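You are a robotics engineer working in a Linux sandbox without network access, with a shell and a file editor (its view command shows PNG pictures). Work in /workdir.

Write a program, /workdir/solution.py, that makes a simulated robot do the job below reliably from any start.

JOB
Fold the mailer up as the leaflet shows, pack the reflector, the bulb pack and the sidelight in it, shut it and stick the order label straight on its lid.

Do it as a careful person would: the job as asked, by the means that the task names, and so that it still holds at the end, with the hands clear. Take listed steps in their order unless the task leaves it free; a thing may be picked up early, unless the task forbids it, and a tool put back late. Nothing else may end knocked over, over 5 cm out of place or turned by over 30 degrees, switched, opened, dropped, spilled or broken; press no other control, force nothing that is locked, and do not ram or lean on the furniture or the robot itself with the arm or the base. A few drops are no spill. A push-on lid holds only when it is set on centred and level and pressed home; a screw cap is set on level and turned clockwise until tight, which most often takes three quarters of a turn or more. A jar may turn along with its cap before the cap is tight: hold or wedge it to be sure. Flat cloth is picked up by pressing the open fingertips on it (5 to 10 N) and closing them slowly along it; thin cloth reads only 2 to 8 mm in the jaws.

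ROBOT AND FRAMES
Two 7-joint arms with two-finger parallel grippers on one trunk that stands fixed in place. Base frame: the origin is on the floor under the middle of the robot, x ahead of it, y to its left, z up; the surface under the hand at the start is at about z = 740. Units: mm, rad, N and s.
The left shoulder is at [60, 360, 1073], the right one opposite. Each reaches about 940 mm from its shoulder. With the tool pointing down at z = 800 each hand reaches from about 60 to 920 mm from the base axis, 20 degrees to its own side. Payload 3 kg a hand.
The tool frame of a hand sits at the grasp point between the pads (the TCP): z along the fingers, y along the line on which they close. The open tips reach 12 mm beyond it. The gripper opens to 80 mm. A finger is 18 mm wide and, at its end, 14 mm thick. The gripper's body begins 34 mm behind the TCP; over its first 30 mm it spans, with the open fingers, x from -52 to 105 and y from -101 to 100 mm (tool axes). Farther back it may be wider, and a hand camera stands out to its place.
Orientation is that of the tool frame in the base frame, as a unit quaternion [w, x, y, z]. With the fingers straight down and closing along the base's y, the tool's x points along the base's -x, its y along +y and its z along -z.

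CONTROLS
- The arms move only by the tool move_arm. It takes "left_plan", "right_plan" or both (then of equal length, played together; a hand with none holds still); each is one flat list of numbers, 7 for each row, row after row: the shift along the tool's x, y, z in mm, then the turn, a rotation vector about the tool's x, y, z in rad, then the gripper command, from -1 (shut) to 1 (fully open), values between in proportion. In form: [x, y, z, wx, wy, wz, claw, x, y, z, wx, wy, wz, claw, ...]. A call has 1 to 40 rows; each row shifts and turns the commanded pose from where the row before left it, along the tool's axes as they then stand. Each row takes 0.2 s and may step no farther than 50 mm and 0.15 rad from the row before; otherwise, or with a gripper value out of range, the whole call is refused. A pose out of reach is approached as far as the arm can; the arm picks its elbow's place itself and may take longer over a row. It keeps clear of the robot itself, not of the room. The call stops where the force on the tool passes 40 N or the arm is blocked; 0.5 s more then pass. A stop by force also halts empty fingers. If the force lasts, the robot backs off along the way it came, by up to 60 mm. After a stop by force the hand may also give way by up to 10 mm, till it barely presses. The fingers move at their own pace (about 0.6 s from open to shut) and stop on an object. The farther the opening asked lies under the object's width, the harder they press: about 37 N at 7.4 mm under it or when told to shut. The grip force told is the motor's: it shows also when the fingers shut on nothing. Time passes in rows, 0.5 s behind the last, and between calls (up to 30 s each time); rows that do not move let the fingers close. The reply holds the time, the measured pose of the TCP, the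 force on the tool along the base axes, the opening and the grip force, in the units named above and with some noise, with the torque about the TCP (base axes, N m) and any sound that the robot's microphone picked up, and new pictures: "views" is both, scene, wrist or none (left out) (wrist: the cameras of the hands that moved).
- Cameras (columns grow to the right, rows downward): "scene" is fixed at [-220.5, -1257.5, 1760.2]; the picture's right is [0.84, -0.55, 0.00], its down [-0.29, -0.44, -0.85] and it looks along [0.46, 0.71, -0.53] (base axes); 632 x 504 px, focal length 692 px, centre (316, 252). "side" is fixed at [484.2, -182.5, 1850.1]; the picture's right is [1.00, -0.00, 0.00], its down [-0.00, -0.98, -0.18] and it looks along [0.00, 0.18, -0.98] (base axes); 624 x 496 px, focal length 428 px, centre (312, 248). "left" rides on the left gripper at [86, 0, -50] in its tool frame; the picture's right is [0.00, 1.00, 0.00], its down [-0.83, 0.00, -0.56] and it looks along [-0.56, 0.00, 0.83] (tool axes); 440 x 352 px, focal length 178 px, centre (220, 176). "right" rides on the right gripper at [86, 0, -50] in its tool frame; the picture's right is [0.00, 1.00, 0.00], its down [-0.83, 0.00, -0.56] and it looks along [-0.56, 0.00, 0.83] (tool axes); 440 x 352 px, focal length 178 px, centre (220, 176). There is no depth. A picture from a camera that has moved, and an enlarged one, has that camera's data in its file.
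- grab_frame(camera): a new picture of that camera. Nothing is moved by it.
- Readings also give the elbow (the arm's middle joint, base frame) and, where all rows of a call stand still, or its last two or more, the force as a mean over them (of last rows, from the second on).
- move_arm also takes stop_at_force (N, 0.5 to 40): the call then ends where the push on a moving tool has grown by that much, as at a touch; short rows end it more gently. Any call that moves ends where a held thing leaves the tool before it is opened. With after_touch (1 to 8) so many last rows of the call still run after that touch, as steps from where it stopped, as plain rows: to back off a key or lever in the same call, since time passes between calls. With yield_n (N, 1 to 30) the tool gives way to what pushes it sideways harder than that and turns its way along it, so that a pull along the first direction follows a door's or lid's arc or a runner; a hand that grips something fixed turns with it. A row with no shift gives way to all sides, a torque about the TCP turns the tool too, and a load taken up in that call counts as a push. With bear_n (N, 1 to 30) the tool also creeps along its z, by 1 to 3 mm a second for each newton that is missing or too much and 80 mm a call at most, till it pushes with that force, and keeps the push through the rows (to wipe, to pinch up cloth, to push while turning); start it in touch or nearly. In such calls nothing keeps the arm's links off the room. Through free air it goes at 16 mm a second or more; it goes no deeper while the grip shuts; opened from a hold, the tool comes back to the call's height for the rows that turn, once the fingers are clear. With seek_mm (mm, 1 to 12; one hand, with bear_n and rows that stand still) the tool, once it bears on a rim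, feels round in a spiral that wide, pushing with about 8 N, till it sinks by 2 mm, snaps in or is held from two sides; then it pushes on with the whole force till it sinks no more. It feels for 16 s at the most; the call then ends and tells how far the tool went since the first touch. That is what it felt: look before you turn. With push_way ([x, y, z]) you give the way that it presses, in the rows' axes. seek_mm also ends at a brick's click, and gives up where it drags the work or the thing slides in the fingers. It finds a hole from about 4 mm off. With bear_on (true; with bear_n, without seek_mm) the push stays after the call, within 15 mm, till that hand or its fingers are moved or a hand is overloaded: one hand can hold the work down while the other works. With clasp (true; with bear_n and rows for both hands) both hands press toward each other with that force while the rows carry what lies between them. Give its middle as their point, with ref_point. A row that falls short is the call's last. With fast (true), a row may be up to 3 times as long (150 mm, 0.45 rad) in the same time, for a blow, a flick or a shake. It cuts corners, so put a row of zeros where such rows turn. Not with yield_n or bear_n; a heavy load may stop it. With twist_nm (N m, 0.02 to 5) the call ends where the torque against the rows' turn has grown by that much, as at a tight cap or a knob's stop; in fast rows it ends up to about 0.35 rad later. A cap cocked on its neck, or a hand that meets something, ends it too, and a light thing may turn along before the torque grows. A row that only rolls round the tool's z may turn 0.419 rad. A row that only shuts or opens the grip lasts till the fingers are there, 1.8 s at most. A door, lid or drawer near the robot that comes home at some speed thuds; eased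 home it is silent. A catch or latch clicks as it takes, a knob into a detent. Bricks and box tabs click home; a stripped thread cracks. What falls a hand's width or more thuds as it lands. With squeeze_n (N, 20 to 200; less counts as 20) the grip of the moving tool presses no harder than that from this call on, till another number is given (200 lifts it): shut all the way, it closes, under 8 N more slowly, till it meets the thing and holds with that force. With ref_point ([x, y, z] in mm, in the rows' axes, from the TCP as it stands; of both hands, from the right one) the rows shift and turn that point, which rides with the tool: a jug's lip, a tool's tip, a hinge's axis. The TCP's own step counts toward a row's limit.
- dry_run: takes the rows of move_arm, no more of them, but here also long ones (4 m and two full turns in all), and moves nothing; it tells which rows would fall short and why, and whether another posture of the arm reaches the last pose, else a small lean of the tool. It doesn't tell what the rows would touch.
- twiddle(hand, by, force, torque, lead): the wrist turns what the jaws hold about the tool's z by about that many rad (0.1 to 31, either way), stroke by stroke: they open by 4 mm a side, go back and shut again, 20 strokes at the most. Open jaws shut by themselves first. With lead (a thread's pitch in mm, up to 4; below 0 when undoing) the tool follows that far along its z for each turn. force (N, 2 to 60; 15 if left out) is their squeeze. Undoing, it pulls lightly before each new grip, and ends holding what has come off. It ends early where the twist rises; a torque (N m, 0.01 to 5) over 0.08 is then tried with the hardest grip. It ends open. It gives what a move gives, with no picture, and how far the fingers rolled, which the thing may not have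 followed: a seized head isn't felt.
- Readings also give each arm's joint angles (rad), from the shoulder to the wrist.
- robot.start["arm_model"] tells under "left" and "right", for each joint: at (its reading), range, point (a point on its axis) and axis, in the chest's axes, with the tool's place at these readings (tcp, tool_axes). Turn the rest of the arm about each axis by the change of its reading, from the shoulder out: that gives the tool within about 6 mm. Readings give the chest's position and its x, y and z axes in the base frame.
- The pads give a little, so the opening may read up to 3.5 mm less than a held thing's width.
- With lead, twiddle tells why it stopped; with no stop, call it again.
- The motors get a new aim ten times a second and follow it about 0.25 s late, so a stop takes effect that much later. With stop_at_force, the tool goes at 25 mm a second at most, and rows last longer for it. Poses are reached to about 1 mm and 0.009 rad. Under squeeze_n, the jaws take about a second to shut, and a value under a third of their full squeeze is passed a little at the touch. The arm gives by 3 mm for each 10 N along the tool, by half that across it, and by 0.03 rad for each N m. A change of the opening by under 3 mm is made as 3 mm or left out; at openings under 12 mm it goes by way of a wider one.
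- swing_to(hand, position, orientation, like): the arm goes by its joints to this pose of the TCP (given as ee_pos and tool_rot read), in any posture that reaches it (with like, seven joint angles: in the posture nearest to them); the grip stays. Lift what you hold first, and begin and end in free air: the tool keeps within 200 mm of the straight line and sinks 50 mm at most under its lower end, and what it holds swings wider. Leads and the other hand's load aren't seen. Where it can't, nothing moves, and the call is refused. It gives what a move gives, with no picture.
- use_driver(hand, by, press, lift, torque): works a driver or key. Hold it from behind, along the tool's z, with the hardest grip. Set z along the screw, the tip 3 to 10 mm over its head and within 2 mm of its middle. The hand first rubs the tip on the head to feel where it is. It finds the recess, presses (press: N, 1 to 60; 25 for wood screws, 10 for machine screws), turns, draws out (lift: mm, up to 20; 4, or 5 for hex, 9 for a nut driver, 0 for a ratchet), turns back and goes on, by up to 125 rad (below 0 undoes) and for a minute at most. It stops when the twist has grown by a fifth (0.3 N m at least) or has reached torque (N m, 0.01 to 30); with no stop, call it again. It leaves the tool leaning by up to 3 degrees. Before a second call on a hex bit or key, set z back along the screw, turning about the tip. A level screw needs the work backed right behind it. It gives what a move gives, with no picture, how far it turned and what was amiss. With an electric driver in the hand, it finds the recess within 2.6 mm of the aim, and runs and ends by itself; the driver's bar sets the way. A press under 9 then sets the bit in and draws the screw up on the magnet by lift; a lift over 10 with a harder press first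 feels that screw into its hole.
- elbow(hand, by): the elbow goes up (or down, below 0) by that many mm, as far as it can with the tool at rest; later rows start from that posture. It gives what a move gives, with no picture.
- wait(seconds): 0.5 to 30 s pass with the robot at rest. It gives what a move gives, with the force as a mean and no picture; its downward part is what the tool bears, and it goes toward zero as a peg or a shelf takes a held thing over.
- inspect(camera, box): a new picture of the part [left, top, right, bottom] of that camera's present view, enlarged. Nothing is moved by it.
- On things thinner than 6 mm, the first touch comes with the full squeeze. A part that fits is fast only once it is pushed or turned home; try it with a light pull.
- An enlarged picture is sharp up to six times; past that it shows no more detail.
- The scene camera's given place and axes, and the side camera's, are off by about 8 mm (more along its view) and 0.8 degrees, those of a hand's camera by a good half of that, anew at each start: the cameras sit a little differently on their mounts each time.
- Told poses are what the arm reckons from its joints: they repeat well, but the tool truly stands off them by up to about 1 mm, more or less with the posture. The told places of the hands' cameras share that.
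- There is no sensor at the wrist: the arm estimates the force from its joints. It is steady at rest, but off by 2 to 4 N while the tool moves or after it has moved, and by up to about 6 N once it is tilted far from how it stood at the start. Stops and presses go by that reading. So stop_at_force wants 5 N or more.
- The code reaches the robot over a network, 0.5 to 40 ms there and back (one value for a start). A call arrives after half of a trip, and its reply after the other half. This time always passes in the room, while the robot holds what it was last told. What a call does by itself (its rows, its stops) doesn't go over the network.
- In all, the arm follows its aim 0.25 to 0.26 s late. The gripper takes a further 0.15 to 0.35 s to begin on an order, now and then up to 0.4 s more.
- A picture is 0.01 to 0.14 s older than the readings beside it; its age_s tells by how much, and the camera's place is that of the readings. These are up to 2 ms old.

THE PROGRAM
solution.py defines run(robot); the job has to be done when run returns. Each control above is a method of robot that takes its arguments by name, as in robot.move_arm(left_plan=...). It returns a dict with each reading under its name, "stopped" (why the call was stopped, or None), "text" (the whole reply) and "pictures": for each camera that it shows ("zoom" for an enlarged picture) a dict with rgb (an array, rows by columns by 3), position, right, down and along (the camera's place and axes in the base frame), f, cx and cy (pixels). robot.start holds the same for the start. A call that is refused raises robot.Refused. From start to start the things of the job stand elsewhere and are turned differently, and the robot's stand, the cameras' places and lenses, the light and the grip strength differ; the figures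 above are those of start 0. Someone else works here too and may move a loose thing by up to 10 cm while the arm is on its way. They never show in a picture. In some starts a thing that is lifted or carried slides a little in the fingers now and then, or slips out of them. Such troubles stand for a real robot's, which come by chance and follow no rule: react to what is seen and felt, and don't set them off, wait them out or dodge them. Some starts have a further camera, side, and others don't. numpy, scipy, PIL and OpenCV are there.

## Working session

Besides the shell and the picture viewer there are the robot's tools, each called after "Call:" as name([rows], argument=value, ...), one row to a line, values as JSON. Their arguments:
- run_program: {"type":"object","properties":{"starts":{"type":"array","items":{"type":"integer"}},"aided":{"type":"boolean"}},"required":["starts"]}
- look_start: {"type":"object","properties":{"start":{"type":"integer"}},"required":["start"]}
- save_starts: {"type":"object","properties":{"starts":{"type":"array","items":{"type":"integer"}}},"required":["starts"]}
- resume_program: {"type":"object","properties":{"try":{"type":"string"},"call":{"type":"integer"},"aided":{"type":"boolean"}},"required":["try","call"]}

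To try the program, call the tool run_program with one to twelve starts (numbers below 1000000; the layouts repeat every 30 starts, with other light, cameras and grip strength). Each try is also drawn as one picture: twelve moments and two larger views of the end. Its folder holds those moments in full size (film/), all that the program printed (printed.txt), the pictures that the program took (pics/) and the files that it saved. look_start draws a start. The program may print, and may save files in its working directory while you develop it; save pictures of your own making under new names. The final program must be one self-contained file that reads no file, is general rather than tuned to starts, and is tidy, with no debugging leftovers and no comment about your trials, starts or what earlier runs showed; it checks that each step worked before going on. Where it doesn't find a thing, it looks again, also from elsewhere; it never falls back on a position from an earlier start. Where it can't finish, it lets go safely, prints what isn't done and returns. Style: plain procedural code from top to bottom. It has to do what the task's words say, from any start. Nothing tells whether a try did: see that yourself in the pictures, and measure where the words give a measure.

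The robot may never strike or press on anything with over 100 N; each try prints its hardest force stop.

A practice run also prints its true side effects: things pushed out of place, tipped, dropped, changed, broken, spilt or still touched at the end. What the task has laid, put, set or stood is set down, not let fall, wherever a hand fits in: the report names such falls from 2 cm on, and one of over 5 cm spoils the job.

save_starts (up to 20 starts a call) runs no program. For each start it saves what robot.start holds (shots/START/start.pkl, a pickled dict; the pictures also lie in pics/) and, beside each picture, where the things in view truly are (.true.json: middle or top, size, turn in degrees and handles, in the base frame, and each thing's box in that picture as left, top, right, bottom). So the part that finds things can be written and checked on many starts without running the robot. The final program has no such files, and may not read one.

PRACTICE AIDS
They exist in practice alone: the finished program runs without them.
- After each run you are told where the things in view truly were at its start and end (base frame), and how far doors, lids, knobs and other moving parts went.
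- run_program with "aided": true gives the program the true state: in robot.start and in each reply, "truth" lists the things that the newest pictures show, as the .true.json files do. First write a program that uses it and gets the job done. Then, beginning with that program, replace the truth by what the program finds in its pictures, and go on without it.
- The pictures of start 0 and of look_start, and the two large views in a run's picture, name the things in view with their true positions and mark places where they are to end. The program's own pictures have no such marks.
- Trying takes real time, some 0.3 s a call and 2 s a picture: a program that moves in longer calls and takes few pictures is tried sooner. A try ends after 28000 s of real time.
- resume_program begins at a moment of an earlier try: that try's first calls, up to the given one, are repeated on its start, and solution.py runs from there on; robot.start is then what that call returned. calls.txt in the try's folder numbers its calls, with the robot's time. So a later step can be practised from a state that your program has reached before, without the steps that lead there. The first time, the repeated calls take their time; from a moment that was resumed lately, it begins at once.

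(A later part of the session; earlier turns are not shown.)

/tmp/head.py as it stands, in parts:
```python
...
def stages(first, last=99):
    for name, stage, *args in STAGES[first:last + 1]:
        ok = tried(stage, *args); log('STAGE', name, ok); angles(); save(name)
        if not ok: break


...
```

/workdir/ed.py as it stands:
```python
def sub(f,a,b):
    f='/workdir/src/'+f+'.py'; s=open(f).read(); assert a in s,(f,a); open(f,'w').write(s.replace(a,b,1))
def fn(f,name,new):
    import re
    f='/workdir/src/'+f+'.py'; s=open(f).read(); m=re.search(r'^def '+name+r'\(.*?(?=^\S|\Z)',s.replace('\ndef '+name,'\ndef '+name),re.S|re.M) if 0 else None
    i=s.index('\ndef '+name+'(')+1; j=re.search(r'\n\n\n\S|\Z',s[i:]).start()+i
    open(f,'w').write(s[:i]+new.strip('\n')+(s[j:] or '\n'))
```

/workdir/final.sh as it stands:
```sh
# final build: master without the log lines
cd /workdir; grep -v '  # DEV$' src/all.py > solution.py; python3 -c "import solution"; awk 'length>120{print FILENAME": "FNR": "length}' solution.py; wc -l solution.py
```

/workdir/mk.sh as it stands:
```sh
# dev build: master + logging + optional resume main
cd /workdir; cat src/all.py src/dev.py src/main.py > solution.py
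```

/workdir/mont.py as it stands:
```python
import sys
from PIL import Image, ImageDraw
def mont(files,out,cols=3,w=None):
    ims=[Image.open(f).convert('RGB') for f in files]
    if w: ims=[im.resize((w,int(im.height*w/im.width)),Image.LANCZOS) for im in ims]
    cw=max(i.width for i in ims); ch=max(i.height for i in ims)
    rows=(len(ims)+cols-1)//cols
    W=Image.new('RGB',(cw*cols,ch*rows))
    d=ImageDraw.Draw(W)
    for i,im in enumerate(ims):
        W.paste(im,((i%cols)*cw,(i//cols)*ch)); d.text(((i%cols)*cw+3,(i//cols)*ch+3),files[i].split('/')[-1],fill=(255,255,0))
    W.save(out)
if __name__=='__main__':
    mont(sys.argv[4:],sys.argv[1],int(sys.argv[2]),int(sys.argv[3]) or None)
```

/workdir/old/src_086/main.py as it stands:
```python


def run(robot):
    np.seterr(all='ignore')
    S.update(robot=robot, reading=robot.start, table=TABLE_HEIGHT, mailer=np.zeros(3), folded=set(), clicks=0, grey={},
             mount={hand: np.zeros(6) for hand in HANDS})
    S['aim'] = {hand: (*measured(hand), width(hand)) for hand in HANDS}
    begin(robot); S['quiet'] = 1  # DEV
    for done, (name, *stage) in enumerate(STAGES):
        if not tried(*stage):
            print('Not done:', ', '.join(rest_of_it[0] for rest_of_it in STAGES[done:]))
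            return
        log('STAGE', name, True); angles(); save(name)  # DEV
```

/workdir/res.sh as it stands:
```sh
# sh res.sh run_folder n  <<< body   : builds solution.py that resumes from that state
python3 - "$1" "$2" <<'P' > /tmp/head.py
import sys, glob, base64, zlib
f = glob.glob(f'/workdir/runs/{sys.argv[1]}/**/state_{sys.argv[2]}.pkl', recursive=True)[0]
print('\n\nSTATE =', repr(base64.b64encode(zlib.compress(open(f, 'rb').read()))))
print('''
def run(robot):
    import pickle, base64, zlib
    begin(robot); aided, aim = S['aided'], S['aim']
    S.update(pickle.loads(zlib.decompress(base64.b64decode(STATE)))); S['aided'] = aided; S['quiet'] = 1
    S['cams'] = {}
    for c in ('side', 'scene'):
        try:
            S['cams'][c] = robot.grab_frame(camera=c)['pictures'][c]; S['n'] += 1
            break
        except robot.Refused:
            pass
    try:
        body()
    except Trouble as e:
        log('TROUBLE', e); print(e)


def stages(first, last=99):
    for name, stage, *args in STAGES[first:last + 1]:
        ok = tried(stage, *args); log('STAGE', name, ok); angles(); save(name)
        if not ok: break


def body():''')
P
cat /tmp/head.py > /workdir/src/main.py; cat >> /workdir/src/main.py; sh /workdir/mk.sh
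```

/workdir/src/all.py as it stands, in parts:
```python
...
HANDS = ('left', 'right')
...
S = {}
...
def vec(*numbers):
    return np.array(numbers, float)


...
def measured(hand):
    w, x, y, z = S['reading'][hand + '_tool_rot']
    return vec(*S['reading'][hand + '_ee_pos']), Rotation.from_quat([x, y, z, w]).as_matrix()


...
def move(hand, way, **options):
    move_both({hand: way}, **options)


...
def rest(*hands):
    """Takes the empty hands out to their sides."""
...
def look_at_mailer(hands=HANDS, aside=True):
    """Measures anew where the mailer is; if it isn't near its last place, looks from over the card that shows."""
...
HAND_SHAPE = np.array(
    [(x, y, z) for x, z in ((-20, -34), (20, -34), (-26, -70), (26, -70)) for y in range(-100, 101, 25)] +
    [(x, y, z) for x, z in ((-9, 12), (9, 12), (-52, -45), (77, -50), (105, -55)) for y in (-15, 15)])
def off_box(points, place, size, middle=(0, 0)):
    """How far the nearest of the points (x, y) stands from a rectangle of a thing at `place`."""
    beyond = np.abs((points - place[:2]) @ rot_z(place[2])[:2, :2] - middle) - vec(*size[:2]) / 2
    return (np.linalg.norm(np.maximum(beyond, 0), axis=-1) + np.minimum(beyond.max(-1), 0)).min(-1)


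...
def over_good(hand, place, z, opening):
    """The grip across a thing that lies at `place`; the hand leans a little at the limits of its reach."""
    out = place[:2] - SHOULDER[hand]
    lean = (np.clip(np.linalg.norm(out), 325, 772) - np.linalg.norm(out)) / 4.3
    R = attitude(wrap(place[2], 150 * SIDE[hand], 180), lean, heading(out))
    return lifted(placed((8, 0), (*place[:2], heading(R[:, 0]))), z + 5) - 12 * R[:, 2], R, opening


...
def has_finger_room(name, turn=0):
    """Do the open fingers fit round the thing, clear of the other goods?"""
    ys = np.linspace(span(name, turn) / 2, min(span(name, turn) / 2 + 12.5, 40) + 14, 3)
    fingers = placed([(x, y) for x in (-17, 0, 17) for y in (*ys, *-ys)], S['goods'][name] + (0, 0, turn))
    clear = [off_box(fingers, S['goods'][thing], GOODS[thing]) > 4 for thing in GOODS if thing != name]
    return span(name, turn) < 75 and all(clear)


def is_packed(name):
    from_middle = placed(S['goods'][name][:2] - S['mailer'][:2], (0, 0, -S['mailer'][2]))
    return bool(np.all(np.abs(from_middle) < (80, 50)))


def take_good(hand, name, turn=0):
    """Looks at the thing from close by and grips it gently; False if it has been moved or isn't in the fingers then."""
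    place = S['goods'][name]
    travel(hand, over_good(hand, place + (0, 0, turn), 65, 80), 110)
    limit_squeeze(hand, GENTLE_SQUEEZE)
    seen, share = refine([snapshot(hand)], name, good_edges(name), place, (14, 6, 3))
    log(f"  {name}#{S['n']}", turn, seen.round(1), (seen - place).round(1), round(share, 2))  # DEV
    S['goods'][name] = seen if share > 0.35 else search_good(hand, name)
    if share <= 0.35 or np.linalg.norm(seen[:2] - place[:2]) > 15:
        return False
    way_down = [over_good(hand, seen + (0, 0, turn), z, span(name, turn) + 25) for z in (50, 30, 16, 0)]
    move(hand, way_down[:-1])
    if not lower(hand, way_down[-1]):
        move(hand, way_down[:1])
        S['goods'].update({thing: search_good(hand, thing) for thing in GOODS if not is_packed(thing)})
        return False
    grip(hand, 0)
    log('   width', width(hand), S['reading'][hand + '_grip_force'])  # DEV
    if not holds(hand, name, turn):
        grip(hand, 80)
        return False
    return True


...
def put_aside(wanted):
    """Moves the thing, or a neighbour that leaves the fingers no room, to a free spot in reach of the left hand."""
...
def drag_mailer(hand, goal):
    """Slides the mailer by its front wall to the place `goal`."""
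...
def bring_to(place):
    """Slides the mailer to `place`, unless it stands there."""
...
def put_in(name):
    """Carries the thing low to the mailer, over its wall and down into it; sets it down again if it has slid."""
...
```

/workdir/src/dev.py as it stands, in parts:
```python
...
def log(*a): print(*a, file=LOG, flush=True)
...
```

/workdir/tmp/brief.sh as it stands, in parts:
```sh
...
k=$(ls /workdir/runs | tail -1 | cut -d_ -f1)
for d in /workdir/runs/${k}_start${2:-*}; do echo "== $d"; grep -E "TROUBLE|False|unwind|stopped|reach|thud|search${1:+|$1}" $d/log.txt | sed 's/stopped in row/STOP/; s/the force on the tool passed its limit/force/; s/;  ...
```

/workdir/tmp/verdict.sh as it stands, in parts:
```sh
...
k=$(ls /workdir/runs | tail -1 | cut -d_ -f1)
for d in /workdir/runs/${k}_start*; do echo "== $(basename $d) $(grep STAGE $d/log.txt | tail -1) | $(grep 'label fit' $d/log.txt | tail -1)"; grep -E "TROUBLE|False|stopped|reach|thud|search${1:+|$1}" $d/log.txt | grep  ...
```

```bash
cd /workdir && awk '/STAGE the right side wall/{f=1} f' runs/098_start51/log.txt | grep -v "^SAVE" | sed 's/array//g; s/np.float64//g' | cut -c1-170 | head -40; grep -n "reflector#\|width" runs/098_start51/log.txt | head; ls runs/098_start51/pics | grep png | tail -22 | tr '\n' ' '
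```

```text
STAGE the right side wall True
  reflector#255 0 [542.1 466.5  -0.7] [ 0.1  1.5 -0.7] 0.99
   width 34.5 17.3
  look#260 [495.   81.  -90.3] moved [-0.6  0.4  0. ] 0.97
   in hand#264 reflector [-7.3 -1.2 -0.6] 0.65 34.5
#265 t600 l p -59 -26 89 e 15.3 -0.1 -0.2 F -1 1 0 w17 stopped in row 8 (left hand): the held thing left the tool; the commanded p
#265 t600 r p 340 -3 278 e 0.0 0.1 -0.1 F 1 -1 0 w80 stopped in row 8 (left hand): the held thing left the tool; the commanded p
   in hand#267 reflector [-8.  0.  0.] 0.0 0.0
  search reflector [460. 192.   0.] 0.8869779
  packed#273 reflector False
  reflector#276 0 [459.6 189.7  -2.4] [-1.  -1.1 -0.1] 1.0
#277 t613 l p -107 -42 64 e -1.5 -1.8 -43.3 F 0 1 1 w68 stopped in row 3 (left hand): the force on the tool passed its limit at 40 
#277 t613 r p 340 -3 278 e -0.2 -0.2 0.0 F -0 -1 -0 w80 stopped in row 3 (left hand): the force on the tool passed its limit at 40 
#278 t614 l p -104 -41 64 e -3.7 -3.2 -42.5 F 0 0 -1 w62 stopped in row 2 (left hand): the force on the tool passed its limit at 51 
#278 t614 r p 340 -3 278 e 0.1 -0.4 0.1 F 1 0 -1 w80 stopped in row 2 (left hand): the force on the tool passed its limit at 51 
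#279 t615 l p -104 -39 63 e -4.3 -4.8 -42.1 F -1 -0 3 w60 stopped in row 2 (left hand): the force on the tool passed its limit at 40 
#279 t615 r p 340 -3 278 e -0.2 -0.1 0.0 F 1 -1 -0 w80 stopped in row 2 (left hand): the force on the tool passed its limit at 40 
TROUBLE pack the arm met something
FAILED pack ('reflector',)
  look#290 [495.   79.8 -90.6] moved [-0.  -1.2 -0.2] 0.95
  reflector#296 0 [459.5 189.8  -2.2] [-0.1  0.1  0.1] 0.99
#297 t635 l p -109 -43 65 e -0.9 -1.4 -29.7 F -0 1 -1 w79 stopped in row 2 (left hand): the force on the tool passed its limit at 40 
#297 t635 r p 341 -2 278 e -0.1 0.2 -0.2 F 2 -1 -1 w80 stopped in row 2 (left hand): the force on the tool passed its limit at 40 
#298 t636 l p -106 -43 63 e -3.2 -1.7 -41.8 F -1 -1 0 w72 stopped in row 3 (left hand): the force on the tool passed its limit at 40 
#298 t636 r p 341 -2 278 e -0.2 0.1 -0.2 F 2 -1 1 w80 stopped in row 3 (left hand): the force on the tool passed its limit at 40 
#299 t637 l p -106 -42 64 e -3.2 -2.4 -42.5 F 1 1 0 w72 stopped in row 2 (left hand): the force on the tool passed its limit at 43 
#299 t637 r p 341 -2 278 e -0.1 0.0 -0.2 F 1 -1 -0 w80 stopped in row 2 (left hand): the force on the tool passed its limit at 43 
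TROUBLE pack the arm met something
FAILED pack ('reflector',)
  look#310 [495.4  81.  -90.7] moved [ 0.5  1.2 -0.2] 0.96
  reflector#316 0 [459.3 190.7  -1. ] [-0.2  0.9  1.2] 0.98
#317 t658 l p -108 -45 65 e -1.2 -0.8 -29.8 F -2 1 2 w80 stopped in row 2 (left hand): the force on the tool passed its limit at 40 
#317 t658 r p 340 -1 278 e -0.1 0.3 0.0 F 0 -1 -0 w80 stopped in row 2 (left hand): the force on the tool passed its limit at 40 
#318 t658 l p -105 -44 63 e -3.6 -1.7 -42.4 F -0 1 1 w71 stopped in row 3 (left hand): the force on the tool passed its limit at 40 
#318 t658 r p 341 -1 278 e -0.3 0.3 0.0 F 1 -1 -1 w80 stopped in row 3 (left hand): the force on the tool passed its limit at 40 
#319 t659 l p -106 -44 64 e -2.6 -1.9 -42.5 F -2 0 0 w78 stopped in row 2 (left hand): the force on the tool passed its limit at 40 
#319 t659 r p 340 -1 278 e -0.2 0.2 0.0 F 1 -1 -0 w80 stopped in row 2 (left hand): the force on the tool passed its limit at 40 
TROUBLE pack the arm met something
FAILED pack ('reflector',)
  look#330 [495.9  80.2 -91. ] moved [ 0.4 -0.8 -0.3] 0.97
7:  reflector#18 0 [482.3 265.9 -73.2] [-1.7  1.9 -3.2] 1.0
8:   width 34.5 17.5
10:   width 34.0 17.7
12:   width 42.8 17.8
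85:  reflector#255 0 [542.1 466.5  -0.7] [ 0.1  1.5 -0.7] 0.99
86:   width 34.5 17.3
94:  reflector#276 0 [459.6 189.7  -2.4] [-1.  -1.1 -0.1] 1.0
104:  reflector#296 0 [459.5 189.8  -2.2] [-0.1  0.1  0.1] 0.99
114:  reflector#316 0 [459.3 190.7  -1. ] [-0.2  0.9  1.2] 0.98
201_right.png 221_left.png 224_left.png 225_right.png 257_left.png 258_right.png 291_left.png 292_right.png 299_left.png 304_right.png 308_left.png 311_left.png 315_left.png 321_left.png 334_left.png 335_right.png 341_left.png 355_left.png 356_right.png 362_left.png 375_left.png 376_right.png 
```

```bash
cd /workdir && grep "^SAVE the right side" runs/098_start51/log.txt | cut -c1-60; sed -n 250,267p runs/098_start51/calls.txt | tr '\n' ';'; sh res.sh 098_start51 252 <<'E'
    globals()['GENTLE_SQUEEZE'] = 200
    take_good('left', 'reflector')
    look_at_mailer(['right'])
    put_in('reflector')
E
```

```text
SAVE the right side wall n=252 {'folded': {'right wall', 'ba
250 580.6 s move_arm;251 581.3 s move_arm;252 584.0 s swing_to;253 586.0 s move_arm;254 586.7 s move_arm;255 586.7 s grab_frame;256 587.8 s move_arm;257 589.1 s move_arm;258 590.8 s move_arm;259 593.1 s move_arm;260 593.2 s grab_frame;261 595.3 s move_arm;262 596.0 s move_arm;263 597.7 s move_arm;264 597.7 s grab_frame;265 600.0 s move_arm;266 601.1 s move_arm;267 601.1 s grab_frame;
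```

Call:
resume_program(try="098_start51", call=252)

```text
start 51: the program ran to its end; ended at 625 s after 32 calls; force stops 0; side effects: sp reflector was dropped, not set down; reflector was let fall 7 cm into its place; picture: runs/099_start51/film.png
truly, at the start (base frame, mm): mailer middle [462.0, -85.0, 741.0], turned -63.0 degrees; reflector middle [483.0, 263.0, 748.0], turned -73.0 degrees; mailer inside top [465.0, -83.0, 743.0], turned -63.0 degrees; bulb pack middle [727.0, 147.0, 748.0], turned 60.0 degrees; sidelight middle [588.0, 216.0, 748.0], turned 114.0 degrees; order label middle [463.0, -370.0, 816.0], turned -118.0 degrees; mailer right back ear middle [583.0, -144.0, 741.0], turned to 0.0 degrees (shut 90.0, open 0.0); mailer right lid wing middle [653.0, -101.0, 741.0], turned to 0.0 degrees (shut 90.0, open 0.0); mailer right inner wall middle [546.0, -254.0, 741.0], turned to -0.0 degrees (shut 90.0, open 0.0); mailer right wall top middle [531.0, -223.0, 741.0], turned to -0.0 degrees (shut 90.0, open 0.0); mailer right outer wall middle [515.0, -192.0, 741.0], turned to -0.0 degrees (shut 90.0, open 0.0); label feeder middle [511.0, -396.0, 777.0], turned -118.0 degrees; mailer back wall middle [536.0, -47.0, 741.0], turned to -0.0 degrees (shut 90.0, open 0.0); mailer lid middle [609.0, -11.0, 741.0], turned to -0.0 degrees (shut 90.0, open 0.0); mailer right front ear middle [437.0, -217.0, 741.0], turned to -0.0 degrees (shut 90.0, open 0.0); mailer tuck flap middle [678.0, 24.0, 741.0], turned to -0.0 degrees (shut 90.0, open 0.0)
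truly, at the end (base frame, mm): mailer middle [494.0, 80.0, 741.0], turned -90.0 degrees; reflector middle [464.0, 235.0, 748.0], turned -11.0 degrees; mailer inside top [498.0, 80.0, 743.0], turned -90.0 degrees; bulb pack middle [781.0, 316.0, 748.0], turned 180.0 degrees; sidelight middle [681.0, 346.0, 748.0], turned 179.0 degrees; order label middle [463.0, -370.0, 816.0], turned -118.0 degrees; mailer tuck flap middle [520.0, 80.0, 928.0], turned to 18.8 degrees (shut 90.0, open 0.0); mailer lid middle [540.0, 80.0, 854.0], turned to 9.0 degrees (shut 90.0, open 0.0); mailer left lid wing middle [540.0, 180.0, 854.0], turned to 0.1 degrees (shut 90.0, open 0.0); mailer left wall top middle [495.0, 165.0, 805.0], turned to 89.4 degrees (shut 90.0, open 0.0); label feeder middle [511.0, -396.0, 777.0], turned -118.0 degrees; mailer right lid wing middle [539.0, -21.0, 854.0], turned to -0.7 degrees (shut 90.0, open 0.0); mailer front wall middle [443.0, 80.0, 773.0], turned to 89.6 degrees (shut 90.0, open 0.0); mailer left inner wall middle [495.0, 161.0, 774.0], turned to 89.9 degrees (shut 90.0, open 0.0); mailer right wall top middle [494.0, -5.0, 805.0], turned to 89.2 degrees (shut 90.0, open 0.0); mailer left outer wall middle [495.0, 168.0, 773.0], turned to 89.6 degrees (shut 90.0, open 0.0)
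truly, parts that move: mailer right back ear turns from 90 (shut) to 0 (open) degrees: 0 at the start, -5.2 to 138.5 on the way, 89.4 at the end; mailer right lid wing turns from 90 (shut) to 0 (open) degrees: 0 at the start, -0.7 to 0.1 on the way, -0.7 at the end; mailer right inner wall turns from 90 (shut) to 0 (open) degrees: -0 at the start, -0 to 116.3 on the way, 90.2 at the end; mailer right wall top turns from 90 (shut) to 0 (open) degrees: -0 at the start, -0 to 98.3 on the way, 89.2 at the end; mailer right outer wall turns from 90 (shut) to 0 (open) degrees: -0 at the start, -0 to 90.4 on the way, 89.6 at the end; mailer back wall turns from 90 (shut) to 0 (open) degrees: -0 at the start, -0 to 138.2 on the way, 89.2 at the end; mailer lid turns from 90 (shut) to 0 (open) degrees: -0 at the start, -0 to 21.1 on the way, 9 at the end; mailer right front ear turns from 90 (shut) to 0 (open) degrees: -0 at the start, -20 to 155.7 on the way, 89.4 at the end
the reflector was not found
```

```bash
cd /workdir && : > src/main.py; cut -c1-170 runs/099_start51/log.txt; ls runs/099_start51/pics | grep png | tr '\n' ' '; grep -H "left the tool" runs/0[5-9]*/log.txt | grep " l p" | cut -c1-110 | awk '{print $1,$2,$5,$6,$7,$16}' | grep -v " w[0-9]$" | head -30
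```

```text
  reflector#256 0 [542.1 466.5  -0.7] [ 0.1  1.5 -0.7] 0.99
   width 34.2 30.8
  look#261 [495.2  81.  -90.3] moved [-0.4  0.4  0. ] 0.96
   in hand#265 reflector [-6.6 -1.3 -0.6] 0.59 34.2
#266 t599 l p -59 -26 89 e 14.8 -0.4 -0.3 F -0 1 1 w0 stopped in row 8 (left hand): the held thing left the tool; the commanded p
#266 t599 r p 341 -4 278 e -0.3 0.1 -0.0 F -0 -1 -0 w80 stopped in row 8 (left hand): the held thing left the tool; the commanded p
   in hand#268 reflector [-8.  0.  0.] 0.0 0.0
  search reflector [804. 156. -90.] 0.25307125
  search reflector [400. -36. -90.] 0.25798526
TROUBLE the reflector was not found
298_side.png 301_left.png 306_right.png 310_left.png 313_left.png 317_left.png 320_left.png 322_left.png 324_left.png 326_left.png 328_left.png 330_left.png runs/053_start9/log.txt:#29 t38 -414 -187 27 w14
runs/062_start5/log.txt:#206 t445 -80 -7 26 w22
runs/062_start9/log.txt:#50 t69 -663 -241 288 w80
runs/065_start5/log.txt:#227 t451 -82 -7 26 w11
runs/066_start5/log.txt:#219 t449 -90 -8 33 w21
runs/066_start5/log.txt:#254 t469 -90 -7 32 w10
runs/074_start5/log.txt:#396 t784 -83 -9 75 w44
runs/074_start9/log.txt:#38 t58 -661 -242 289 w80
runs/075_start0/log.txt:#391 t748 -83 -10 75 w44
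runs/075_start4/log.txt:#387 t760 -83 -9 75 w44
runs/075_start6/log.txt:#389 t769 -83 -9 73 w44
runs/079_start6/log.txt:#391 t769 -83 -9 73 w44
runs/080_start1/log.txt:#388 t764 -85 -9 73 w44
runs/080_start11/log.txt:#388 t765 -83 -9 74 w44
runs/080_start2/log.txt:#401 t784 -83 -9 75 w44
runs/084_start15/log.txt:#390 t767 -83 -9 74 w44
runs/084_start16/log.txt:#396 t766 -84 -8 73 w44
runs/084_start17/log.txt:#393 t761 -83 -9 74 w44
runs/085_start12/log.txt:#371 t722 -82 -9 75 w44
runs/085_start18/log.txt:#394 t775 -83 -9 75 w44
runs/085_start44/log.txt:#378 t737 -83 -10 74 w44
runs/086_start30/log.txt:#384 t738 -83 -9 75 w44
runs/086_start35/log.txt:#407 t784 -83 -9 74 w44
runs/086_start36/log.txt:#389 t765 -82 -8 74 w44
runs/086_start42/log.txt:#22 t29 329 -214 24 w12
runs/090_start20/log.txt:#397 t791 -82 -9 74 w44
runs/090_start21/log.txt:#381 t757 -82 -9 74 w44
runs/090_start25/log.txt:#395 t772 -83 -10 75 w44
runs/090_start26/log.txt:#399 t798 -83 -10 74 w44
runs/096_start39/log.txt:#414 t876 -82 -10 74 w44
```

```bash
cd /workdir && python3 mont.py tmp/m.png 3 440 runs/099_start51/pics/{310,317,320}_left.png runs/098_start51/pics/{308,315,321}_left.png
```

```text
(no output)
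```

View /workdir/tmp/m.png

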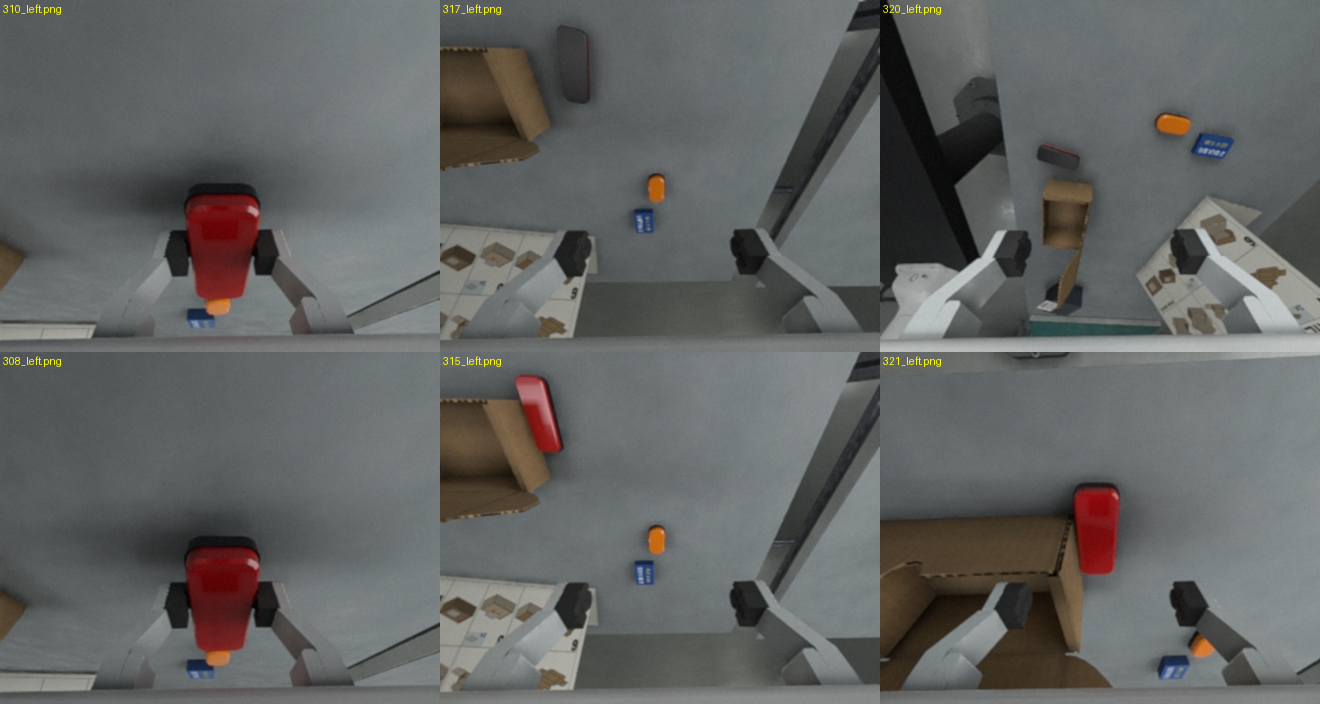

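```bash
cd /workdir && python3 - <<'E'
from ed import *
fn('all','pack','''
def is_by_mailer(name):
    """Would the hand that takes the thing come down on the mailer's walls or wings?"""
    p, R, _ = over_good('left', S['goods'][name], 0, 80)
    return off_box((HAND_SHAPE @ R.T + p)[:, :2], S['mailer'], (266, 136), (0, 12)) < 0


def free_from_mailer(name):
    """Slides the mailer away from the thing, puts the thing aside and slides the mailer back."""
    beside = S['goods'][name][1] - S['mailer'][1]
    drag_mailer('left', S['mailer'] + (0, np.clip(beside - 260 * np.sign(beside), -170, 170), 0))
    look_at_mailer()
    put_aside(name)
    bring_to(S['facing'])


def pack(name):
    """Takes the thing and puts it in, till it is seen in the box."""
    for _ in range(8):
        if is_packed(name):
            return True
        if is_by_mailer(name):
            free_from_mailer(name)
        elif not has_finger_room(name):
            put_aside(name)
        elif take_good('left', name):
            look_at_mailer(['right'])
            put_in(name)
        rest('left')
        log(f"  packed#{S['n']}", name, is_packed(name))  # DEV
    return is_packed(name)
''')
sub('all',"    move(hand, way_down[:-1])\n","    move(hand, way_down[:-1], jolts=0)\n")
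E
sed -n 268,276p runs/098_start51/calls.txt | tr '\n' ';'; sh res.sh 098_start51 252 <<'E'
    S['goods']['reflector'] = vec(460.6, 190.8, -2.3); S['mailer'] = vec(495, 81, -90.3); S['aim'] = {h: (*measured(h), 80) for h in HANDS}
    stages(8, 10)
E
```

```text
268 603.4 s move_arm;269 604.5 s move_arm;270 606.9 s move_arm;271 606.9 s grab_frame;272 608.2 s move_arm;273 608.9 s move_arm;274 611.4 s move_arm;275 612.1 s move_arm;276 612.2 s grab_frame;
```

Call:
resume_program(try="098_start51", call=273)

```text
start 51: the program ran to its end; ended at 757 s after 98 calls; force stops 0; side effects: none; picture: runs/100_start51/film.png
truly, at the start (base frame, mm): mailer middle [462.0, -85.0, 741.0], turned -63.0 degrees; reflector middle [483.0, 263.0, 748.0], turned -73.0 degrees; mailer inside top [465.0, -83.0, 743.0], turned -63.0 degrees; bulb pack middle [727.0, 147.0, 748.0], turned 60.0 degrees; sidelight middle [588.0, 216.0, 748.0], turned 114.0 degrees; order label middle [463.0, -370.0, 816.0], turned -118.0 degrees; mailer right back ear middle [583.0, -144.0, 741.0], turned to 0.0 degrees (shut 90.0, open 0.0); mailer right lid wing middle [653.0, -101.0, 741.0], turned to 0.0 degrees (shut 90.0, open 0.0); mailer right inner wall middle [546.0, -254.0, 741.0], turned to -0.0 degrees (shut 90.0, open 0.0); mailer right wall top middle [531.0, -223.0, 741.0], turned to -0.0 degrees (shut 90.0, open 0.0); mailer right outer wall middle [515.0, -192.0, 741.0], turned to -0.0 degrees (shut 90.0, open 0.0); label feeder middle [511.0, -396.0, 777.0], turned -118.0 degrees; mailer back wall middle [536.0, -47.0, 741.0], turned to -0.0 degrees (shut 90.0, open 0.0); mailer lid middle [609.0, -11.0, 741.0], turned to -0.0 degrees (shut 90.0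, open 0.0); mailer right front ear middle [437.0, -217.0, 741.0], turned to -0.0 degrees (shut 90.0, open 0.0); mailer tuck flap middle [678.0, 24.0, 741.0], turned to -0.0 degrees (shut 90.0, open 0.0)
truly, at the end (base frame, mm): mailer middle [491.0, 79.0, 741.0], turned -90.0 degrees; reflector middle [496.0, 125.0, 751.0], turned 0.0 degrees; mailer inside top [495.0, 79.0, 743.0], turned -90.0 degrees; bulb pack middle [498.0, 42.0, 751.0], turned -180.0 degrees; sidelight middle [498.0, 86.0, 751.0], turned 178.0 degrees; order label middle [463.0, -370.0, 816.0], turned -118.0 degrees; label feeder middle [511.0, -396.0, 777.0], turned -118.0 degrees; mailer right lid wing middle [538.0, -21.0, 854.0], turned to -0.7 degrees (shut 90.0, open 0.0); mailer left lid wing middle [538.0, 179.0, 854.0], turned to 0.1 degrees (shut 90.0, open 0.0); mailer right wall top middle [491.0, -6.0, 805.0], turned to 89.1 degrees (shut 90.0, open 0.0); mailer left wall top middle [491.0, 164.0, 805.0], turned to 89.1 degrees (shut 90.0, open 0.0); mailer tuck flap middle [521.0, 79.0, 929.0], turned to 19.7 degrees (shut 90.0, open 0.0); mailer right outer wall middle [491.0, -10.0, 773.0], turned to 89.6 degrees (shut 90.0, open 0.0); mailer left outer wall middle [491.0, 167.0, 773.0], turned to 89.6 degrees (shut 90.0, open 0.0); mailer right inner wall middle [491.0, -3.0, 774.0], turned to 90.2 degrees (shut 90.0, open 0.0); mailer right front ear middle [461.0, -6.0, 772.0], turned to 89.4 degrees (shut 90.0, open 0.0)
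truly, parts that move: mailer right back ear turns from 90 (shut) to 0 (open) degrees: 0 at the start, 0 to 89.4 on the way, 89.4 at the end; mailer right lid wing turns from 90 (shut) to 0 (open) degrees: 0 at the start, -0.7 to 0 on the way, -0.7 at the end; mailer right inner wall turns from 90 (shut) to 0 (open) degrees: -0 at the start, -0 to 90.2 on the way, 90.2 at the end; mailer right wall top turns from 90 (shut) to 0 (open) degrees: -0 at the start, -0 to 89.2 on the way, 89.1 at the end; mailer right outer wall turns from 90 (shut) to 0 (open) degrees: -0 at the start, -0 to 89.6 on the way, 89.6 at the end; mailer back wall turns from 90 (shut) to 0 (open) degrees: -0 at the start, -0 to 89.3 on the way, 89.3 at the end; mailer lid turns from 90 (shut) to 0 (open) degrees: -0 at the start, -0 to 9 on the way, 6.3 at the end; mailer right front ear turns from 90 (shut) to 0 (open) degrees: -0 at the start, -0 to 89.4 on the way, 89.4 at the end
```

```bash
cd /workdir && : > src/main.py; for s in 80 86 46; do echo == $s; grep -B2 -A1 "force on the tool passed" runs/098_start$s/log.txt | sed 's/stopped in row/STOP/; s/the force on the tool passed its limit/force/; s/; the commanded p.*//; s/array//g; s/np.float64//g' | cut -c1-150; done; grep -H "label fit" runs/098*/log.txt | cut -c10-80
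```

```text
== 80
#87 t134 l p 145 78 2 e -0.7 -0.1 0.6 F 6 -0 -0 w0 
#87 t134 r p -145 78 3 e 1.1 0.5 -0.9 F -7 1 2 w0 
#88 t137 l p 197 65 1 e 12.7 -17.0 0.8 F -2 -1 -1 w0 STOP 8 (right hand): force at 40
#88 t137 r p -89 96 3 e 14.6 -1.0 -1.4 F 1 1 1 w0 STOP 8 (right hand): force at 40
TROUBLE move_both the arm met something
--
  look#128 [459.1  23.7  38.8] moved [  5.1 -28.7  38.8] 0.92
stroke (((26, 269.2), (26, -113.3)), ((0, 22), (0, 22))) [459.  24.  39.] [454.  52.   0.]
#134 t227 l p 27 285 3 e -0.8 0.3 -0.8 F -3 -3 -1 w10 STOP 7 (left hand): force at 40 
#134 t227 r p 26 -130 4 e -0.0 0.4 -0.9 F 3 1 -1 w0 STOP 7 (left hand): force at 40 
    table [0.1, -0.1]
--
  look#145 [452.8  22.5  33.8] moved [ -1.2 -30.   33.8] 0.92
stroke (((26, 269.2), (26, -113.3)), ((0, 22), (0, 22))) [453.  22.  34.] [454.  52.   0.]
#151 t261 l p 26 285 4 e 0.0 0.1 -1.5 F -1 -2 0 w10 STOP 8 (left hand): force at 40 
#151 t261 r p 26 -130 3 e -0.1 0.0 -1.1 F 1 2 0 w0 STOP 8 (left hand): force at 40 
#152 t262 l p 26 285 4 e 0.2 0.2 -1.4 F -1 0 8 w0 
== 86
#76 t119 l p 26 -128 2 e 0.1 1.9 -0.6 F -1 -4 4 w0 
#76 t119 r p 26 279 6 e 0.0 -1.7 -0.5 F -0 6 1 w0 
#80 t126 l p 124 -145 2 e 7.0 4.9 -1.0 F 0 0 0 w0 STOP 13 (right hand): force at 4
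#80 t126 r p -52 213 6 e -12.4 -3.5 -1.2 F 1 1 -1 w0 STOP 13 (right hand): force at 4
TROUBLE move_both the arm met something
== 46
#114 t202 l p 40 304 44 e 0.3 -3.2 -1.2 F -2 7 6 w79 
#120 t218 r p -188 -1 3 e 0.2 0.5 -4.0 F -2 -1 14 w66 
#123 t230 l p -27 200 73 e -6.0 -8.8 0.9 F -3 0 -0 w13 STOP 28 (right hand): force at 4
#123 t230 r p -189 -1 4 e 0.5 0.8 -5.0 F 1 -1 2 w66 STOP 28 (right hand): force at 4
#124 t238 r p -188 0 3 e -0.1 -0.3 -4.0 F -1 -3 19 w66 
start41/log.txt:  label fit [ 0.6 -1.4  0.2] 0.67
start45/log.txt:  label fit [-0.1 -1.2  0.6] 0.67
start46/log.txt:  label fit [-1.2 -1.2  0.7] 0.7
start52/log.txt:  label fit [-1.3 -1.5 -1.7] 0.68
start63/log.txt:  label fit [ 0.8 -0.7  0.5] 0.65
start68/log.txt:  label fit [-1.  -1.4  0. ] 0.71
start70/log.txt:  label fit [-2.3  0.1 -0.7] 0.62
start80/log.txt:  label fit [-1.9 -0.5 -0.6] 0.65
start86/log.txt:  label fit [ 0.5 -1.1 -0.5] 0.62
```

```bash
cd /workdir && awk '/STAGE making room/{f=1} /STAGE the front wall/{f=0} f' runs/098_start80/log.txt | grep "look\|stroke\|carried\|table" | sed 's/array//g; s/np.float64//g' | cut -c1-150; for d in runs/098*; do echo -n "$(grep -c '^stroke' $d/log.txt) "; done; grep -h -A12 "^stroke" runs/09[0368]*/log.txt | awk '/^stroke/{match($0,/\(\([0-9]+, [0-9]+\), \([0-9]+, [0-9]+\)\)\) /); s=substr($0,RSTART,RLENGTH)} /carried/{c=$4} /look#/{if(s!=""){sub(/.*moved \[/,""); sub(/\].*/,""); n=split($0,a," "); m=(a[3]<0?-a[3]:a[3]); t[s]++; if(m>6) b[s]++; s=""}} END{for(k in t) print k,t[k],b[k]+0}'
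```

```text
  look#77 [460.8  -3.4  81.5] moved [ 0.1  0.2 -0. ] 0.84
stroke (((131.5, 78), (-131.5, 78)), ((90, 0), (90, 0))) [461.  -3.  82.] [464.  33.  45.]
    table [0.5, 0.2]
   carried at -0.7 -1.6
  look#92 [460.8  -1.   80.3] moved [ -6.4 -45.    6.1] 0.82
stroke (((131.5, 78), (-131.5, 78)), ((90, 0), (90, 0))) [461.  -1.  80.] [464.  37.  45.]
    table [0.3, 0.3]
   carried at -1.4 4.7
  look#109 [463.3  35.6  44.8] moved [-0.9 -0.9 -0.2] 0.92
stroke (((26, 269.2), (26, -113.3)), ((0, 22), (0, 22))) [463.  36.  45.] [454.  52.   0.]
    table [0.1, -0.1]
   carried at -2 0.8
  look#128 [459.1  23.7  38.8] moved [  5.1 -28.7  38.8] 0.92
stroke (((26, 269.2), (26, -113.3)), ((0, 22), (0, 22))) [459.  24.  39.] [454.  52.   0.]
    table [0.1, -0.1]
   carried at -1.4 1.3
  look#145 [452.8  22.5  33.8] moved [ -1.2 -30.   33.8] 0.92
stroke (((26, 269.2), (26, -113.3)), ((0, 22), (0, 22))) [453.  22.  34.] [454.  52.   0.]
    table [0.2, -0.2]
   carried at -1.4 4.1
  look#162 [466.2  50.3   3.6] moved [12.2 -2.2  3.6] 0.93
stroke (((26, 269.2), (26, -113.3)), ((90, 0), (90, 0))) [466.  50.   4.] [454.  52.   0.]
    table [0.1, 0.2]
   carried at -0.7 4.5
  look#177 [454.3  51.9   0.1] moved [ 0.3 -0.6  0.1] 0.91
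    table [0.2]
  look#194 [454.1  52.5  -0.3] moved [-0.2  0.6 -0.4] 0.84
2 3 2 2 1 2 1 3 6 6 ((0, 22), (0, 22)))  4 3
((0, 5), (0, 5)))  1 0
((90, 0), (90, 0)))  45 2
((90, 0), (0, 22)))  4 3
```

```bash
cd /workdir && : > src/main.py; cp src/all.py old/all_101.py; sh final.sh; grep -c "DEV\|log(" solution.py; python3 -m pyflakes solution.py 2>&1 | head
```

```text
1498 solution.py
1
python3.13: No module named pyflakes
```

Call:
run_program(starts=[53,57,59,60,61,62,65,66,67,72])

```text
start 53: the program ran to its end; ended at 936 s after 437 calls; force stops 0; side effects: none; picture: runs/101_start53/film.png
truly, at the start (base frame, mm): mailer middle [482.0, -20.0, 741.0], turned 124.0 degrees; reflector middle [424.0, 231.0, 748.0], turned 171.0 degrees; mailer inside top [479.0, -22.0, 743.0], turned 124.0 degrees; bulb pack middle [567.0, 194.0, 748.0], turned -21.0 degrees; sidelight middle [584.0, 333.0, 748.0], turned -63.0 degrees; order label middle [540.0, -366.0, 816.0], turned -107.0 degrees; mailer right front ear middle [490.0, 114.0, 741.0], turned to -0.0 degrees (shut 90.0, open 0.0); mailer left inner wall middle [587.0, -177.0, 741.0], turned to -0.0 degrees (shut 90.0, open 0.0); mailer left wall top middle [568.0, -149.0, 741.0], turned to -0.0 degrees (shut 90.0, open 0.0); mailer left outer wall middle [549.0, -120.0, 741.0], turned to -0.0 degrees (shut 90.0, open 0.0); mailer right inner wall middle [377.0, 137.0, 741.0], turned to -0.0 degrees (shut 90.0, open 0.0); mailer right wall top middle [396.0, 109.0, 741.0], turned to -0.0 degrees (shut 90.0, open 0.0); mailer left front ear middle [609.0, -64.0, 741.0], turned to -0.0 degrees (shut 90.0, open 0.0); mailer left back ear middle [474.0, -155.0, 741.0], turned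 to 0.0 degrees (shut 90.0, open 0.0); mailer right outer wall middle [415.0, 80.0, 741.0], turned to -0.0 degrees (shut 90.0, open 0.0); label feeder middle [592.0, -381.0, 777.0], turned -107.0 degrees
truly, at the end (base frame, mm): mailer middle [498.0, 90.0, 741.0], turned -87.0 degrees; reflector middle [500.0, 136.0, 751.0], turned -178.0 degrees; mailer inside top [502.0, 90.0, 743.0], turned -87.0 degrees; bulb pack middle [507.0, 54.0, 751.0], turned 4.0 degrees; sidelight middle [504.0, 97.0, 751.0], turned 2.0 degrees; order label middle [499.0, 70.0, 804.0], turned -88.0 degrees; label feeder middle [592.0, -381.0, 777.0], turned -107.0 degrees; mailer left wall top middle [494.0, 175.0, 804.0], turned to 94.8 degrees (shut 90.0, open 0.0); mailer right wall top middle [502.0, 5.0, 804.0], turned to 93.2 degrees (shut 90.0, open 0.0); mailer left outer wall middle [493.0, 178.0, 773.0], turned to 89.6 degrees (shut 90.0, open 0.0); mailer right outer wall middle [503.0, 2.0, 773.0], turned to 89.6 degrees (shut 90.0, open 0.0); mailer right front ear middle [473.0, 3.0, 772.0], turned to 89.4 degrees (shut 90.0, open 0.0); mailer left back ear middle [522.0, 176.0, 771.0], turned to 89.5 degrees (shut 90.0, open 0.0); mailer right lid wing middle [504.0, 13.0, 779.0], turned to 89.7 degrees (shut 90.0, open 0.0); mailer left inner wall middle [494.0, 171.0, 773.0], turned to 84.5 degrees (shut 90.0, open 0.0); mailer left lid wing middle [496.0, 165.0, 780.0], turned to 94.5 degrees (shut 90.0, open 0.0)
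truly, parts that move: mailer right front ear turns from 90 (shut) to 0 (open) degrees: -0 at the start, -20.5 to 155 on the way, 89.4 at the end; mailer left inner wall turns from 90 (shut) to 0 (open) degrees: -0 at the start, -0 to 114 on the way, 84.5 at the end; mailer left wall top turns from 90 (shut) to 0 (open) degrees: -0 at the start, -0.3 to 97.6 on the way, 94.8 at the end; mailer left outer wall turns from 90 (shut) to 0 (open) degrees: -0 at the start, -0.9 to 90.5 on the way, 89.6 at the end; mailer right inner wall turns from 90 (shut) to 0 (open) degrees: -0 at the start, -0 to 112.3 on the way, 86.1 at the end; mailer right wall top turns from 90 (shut) to 0 (open) degrees: -0 at the start, -0 to 98.3 on the way, 93.2 at the end; mailer left front ear turns from 90 (shut) to 0 (open) degrees: -0 at the start, -20.5 to 155.8 on the way, 89.4 at the end; mailer left back ear turns from 90 (shut) to 0 (open) degrees: 0 at the start, -5.4 to 139.6 on the way, 89.5 at the end
Done: finding the things
Done: making room
Done: the front wall
Done: the back wall
Done: the right ears
Done: the left ears
Done: the left side wall
Done: the right side wall
Done: packing the reflector
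Done: packing the bulb pack
Done: packing the sidelight
Done: the left wing
Done: the right wing
Done: shutting the lid
Done: the label

start 57: the program ran to its end; ended at 1094 s after 513 calls; force stops 3, the hardest at 40 N; side effects: none; picture: runs/101_start57/film.png
truly, at the start (base frame, mm): mailer middle [452.0, -124.0, 741.0], turned -152.0 degrees; reflector middle [573.0, 165.0, 748.0], turned -122.0 degrees; mailer inside top [454.0, -128.0, 743.0], turned -152.0 degrees; bulb pack middle [344.0, 132.0, 748.0], turned 115.0 degrees; sidelight middle [468.0, 105.0, 748.0], turned 59.0 degrees; order label middle [593.0, -534.0, 816.0], turned -91.0 degrees; mailer right lid wing middle [439.0, -316.0, 741.0], turned to 0.0 degrees (shut 90.0, open 0.0); mailer lid middle [528.0, -270.0, 741.0], turned to -0.0 degrees (shut 90.0, open 0.0); mailer tuck flap middle [564.0, -339.0, 741.0], turned to -0.0 degrees (shut 90.0, open 0.0); mailer back wall middle [491.0, -198.0, 741.0], turned to -0.0 degrees (shut 90.0, open 0.0); mailer right back ear middle [394.0, -246.0, 741.0], turned to 0.0 degrees (shut 90.0, open 0.0); mailer left front ear middle [510.0, -2.0, 741.0], turned to -0.0 degrees (shut 90.0, open 0.0); mailer left lid wing middle [617.0, -224.0, 741.0], turned to 0.0 degrees (shut 90.0, open 0.0); mailer left back ear middle [585.0, -147.0, 741.0], turned to 0.0 degrees (shut 90.0, open 0.0); mailer right outer wall middle [346.0, -180.0, 741.0], turned to -0.0 degrees (shut 90.0, open 0.0); mailer left wall top middle [589.0, -53.0, 741.0], turned to -0.0 degrees (shut 90.0, open 0.0)
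truly, at the end (base frame, mm): mailer middle [488.0, -1.0, 741.0], turned -89.0 degrees; reflector middle [491.0, 44.0, 751.0], turned 179.0 degrees; mailer inside top [492.0, -1.0, 743.0], turned -89.0 degrees; bulb pack middle [495.0, -39.0, 751.0], turned -180.0 degrees; sidelight middle [493.0, 5.0, 751.0], turned -1.0 degrees; order label middle [489.0, -22.0, 804.0], turned -90.0 degrees; mailer left wall top middle [487.0, 84.0, 804.0], turned to 94.8 degrees (shut 90.0, open 0.0); mailer right wall top middle [489.0, -86.0, 805.0], turned to 88.7 degrees (shut 90.0, open 0.0); label feeder middle [647.0, -534.0, 777.0], turned -91.0 degrees; mailer left outer wall middle [487.0, 87.0, 773.0], turned to 89.6 degrees (shut 90.0, open 0.0); mailer right outer wall middle [489.0, -90.0, 773.0], turned to 89.6 degrees (shut 90.0, open 0.0); mailer left back ear middle [515.0, 84.0, 771.0], turned to 89.5 degrees (shut 90.0, open 0.0); mailer left lid wing middle [488.0, 75.0, 779.0], turned to 92.4 degrees (shut 90.0, open 0.0); mailer right lid wing middle [490.0, -79.0, 779.0], turned to 89.1 degrees (shut 90.0, open 0.0); mailer left inner wall middle [487.0, 80.0, 773.0], turned to 84.5 degrees (shut 90.0, open 0.0); mailer left front ear middle [457.0, 84.0, 772.0], turned to 89.5 degrees (shut 90.0, open 0.0)
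truly, parts that move: mailer right lid wing turns from 90 (shut) to 0 (open) degrees: 0 at the start, -1.3 to 150.3 on the way, 89.1 at the end; mailer lid turns from 90 (shut) to 0 (open) degrees: -0 at the start, -1.4 to 91.5 on the way, 91.5 at the end; mailer tuck flap turns from 90 (shut) to 0 (open) degrees: -0 at the start, -0.1 to 118.3 on the way, 88.1 at the end; mailer back wall turns from 90 (shut) to 0 (open) degrees: -0 at the start, -0 to 140.8 on the way, 91.1 at the end; mailer right back ear turns from 90 (shut) to 0 (open) degrees: 0 at the start, -9.5 to 138.3 on the way, 89.5 at the end; mailer left front ear turns from 90 (shut) to 0 (open) degrees: -0 at the start, -22.1 to 157.1 on the way, 89.5 at the end; mailer left lid wing turns from 90 (shut) to 0 (open) degrees: 0 at the start, -0.3 to 156.6 on the way, 92.4 at the end; mailer left back ear turns from 90 (shut) to 0 (open) degrees: 0 at the start, -9.5 to 140.7 on the way, 89.5 at the end
Done: finding the things
Done: making room
Trouble in move_both: the arm met something
Trouble in move_both: the arm met something
Trouble in move_both: the arm met something
Done: the front wall
Done: the back wall
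Done: the right ears
Done: the left ears
Done: the left side wall
Done: the right side wall
Done: packing the reflector
Done: packing the bulb pack
Done: packing the sidelight
Done: the left wing
Done: the right wing
Done: shutting the lid
Done: the label

start 59: the program ran to its end; ended at 894 s after 426 calls; force stops 0; side effects: none; picture: runs/101_start59/film.png
truly, at the start (base frame, mm): mailer middle [366.0, -90.0, 741.0], turned -89.0 degrees; reflector middle [523.0, 212.0, 748.0], turned -19.0 degrees; mailer inside top [370.0, -90.0, 743.0], turned -89.0 degrees; bulb pack middle [511.0, 103.0, 748.0], turned -113.0 degrees; sidelight middle [410.0, 252.0, 748.0], turned -10.0 degrees; order label middle [440.0, -520.0, 816.0], turned -115.0 degrees; label feeder middle [489.0, -543.0, 777.0], turned -115.0 degrees; mailer right lid wing middle [531.0, -188.0, 741.0], turned to 0.0 degrees (shut 90.0, open 0.0); mailer right back ear middle [449.0, -196.0, 741.0], turned to 0.0 degrees (shut 90.0, open 0.0); mailer right inner wall middle [368.0, -278.0, 741.0], turned to -0.0 degrees (shut 90.0, open 0.0); mailer right wall top middle [368.0, -244.0, 741.0], turned to -0.0 degrees (shut 90.0, open 0.0); mailer right outer wall middle [367.0, -210.0, 741.0], turned to -0.0 degrees (shut 90.0, open 0.0); mailer left lid wing middle [529.0, 12.0, 741.0], turned to 0.0 degrees (shut 90.0, open 0.0); mailer lid middle [531.0, -88.0, 741.0], turned to -0.0 degrees (shut 90.0, open 0.0); mailer tuck flap middle [608.0, -87.0, 741.0], turned to -0.0 degrees (shut 90.0, open 0.0); mailer back wall middle [449.0, -89.0, 741.0], turned to -0.0 degrees (shut 90.0, open 0.0)
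truly, at the end (base frame, mm): mailer middle [499.0, 2.0, 741.0], turned -90.0 degrees; reflector middle [503.0, 48.0, 751.0], turned -1.0 degrees; mailer inside top [503.0, 2.0, 743.0], turned -90.0 degrees; bulb pack middle [507.0, -36.0, 751.0], turned 0.0 degrees; sidelight middle [504.0, 8.0, 751.0], turned -1.0 degrees; order label middle [499.0, -20.0, 804.0], turned -91.0 degrees; label feeder middle [489.0, -543.0, 777.0], turned -115.0 degrees; mailer left wall top middle [499.0, 87.0, 804.0], turned to 94.7 degrees (shut 90.0, open 0.0); mailer right wall top middle [499.0, -83.0, 804.0], turned to 91.8 degrees (shut 90.0, open 0.0); mailer left outer wall middle [499.0, 91.0, 773.0], turned to 89.6 degrees (shut 90.0, open 0.0); mailer right outer wall middle [499.0, -86.0, 773.0], turned to 89.6 degrees (shut 90.0, open 0.0); mailer left front ear middle [470.0, 87.0, 772.0], turned to 89.4 degrees (shut 90.0, open 0.0); mailer right lid wing middle [501.0, -75.0, 779.0], turned to 89.1 degrees (shut 90.0, open 0.0); mailer left lid wing middle [501.0, 78.0, 779.0], turned to 92.3 degrees (shut 90.0, open 0.0); mailer right front ear middle [470.0, -83.0, 772.0], turned to 89.4 degrees (shut 90.0, open 0.0); mailer left inner wall middle [499.0, 84.0, 773.0], turned to 84.7 degrees (shut 90.0, open 0.0)
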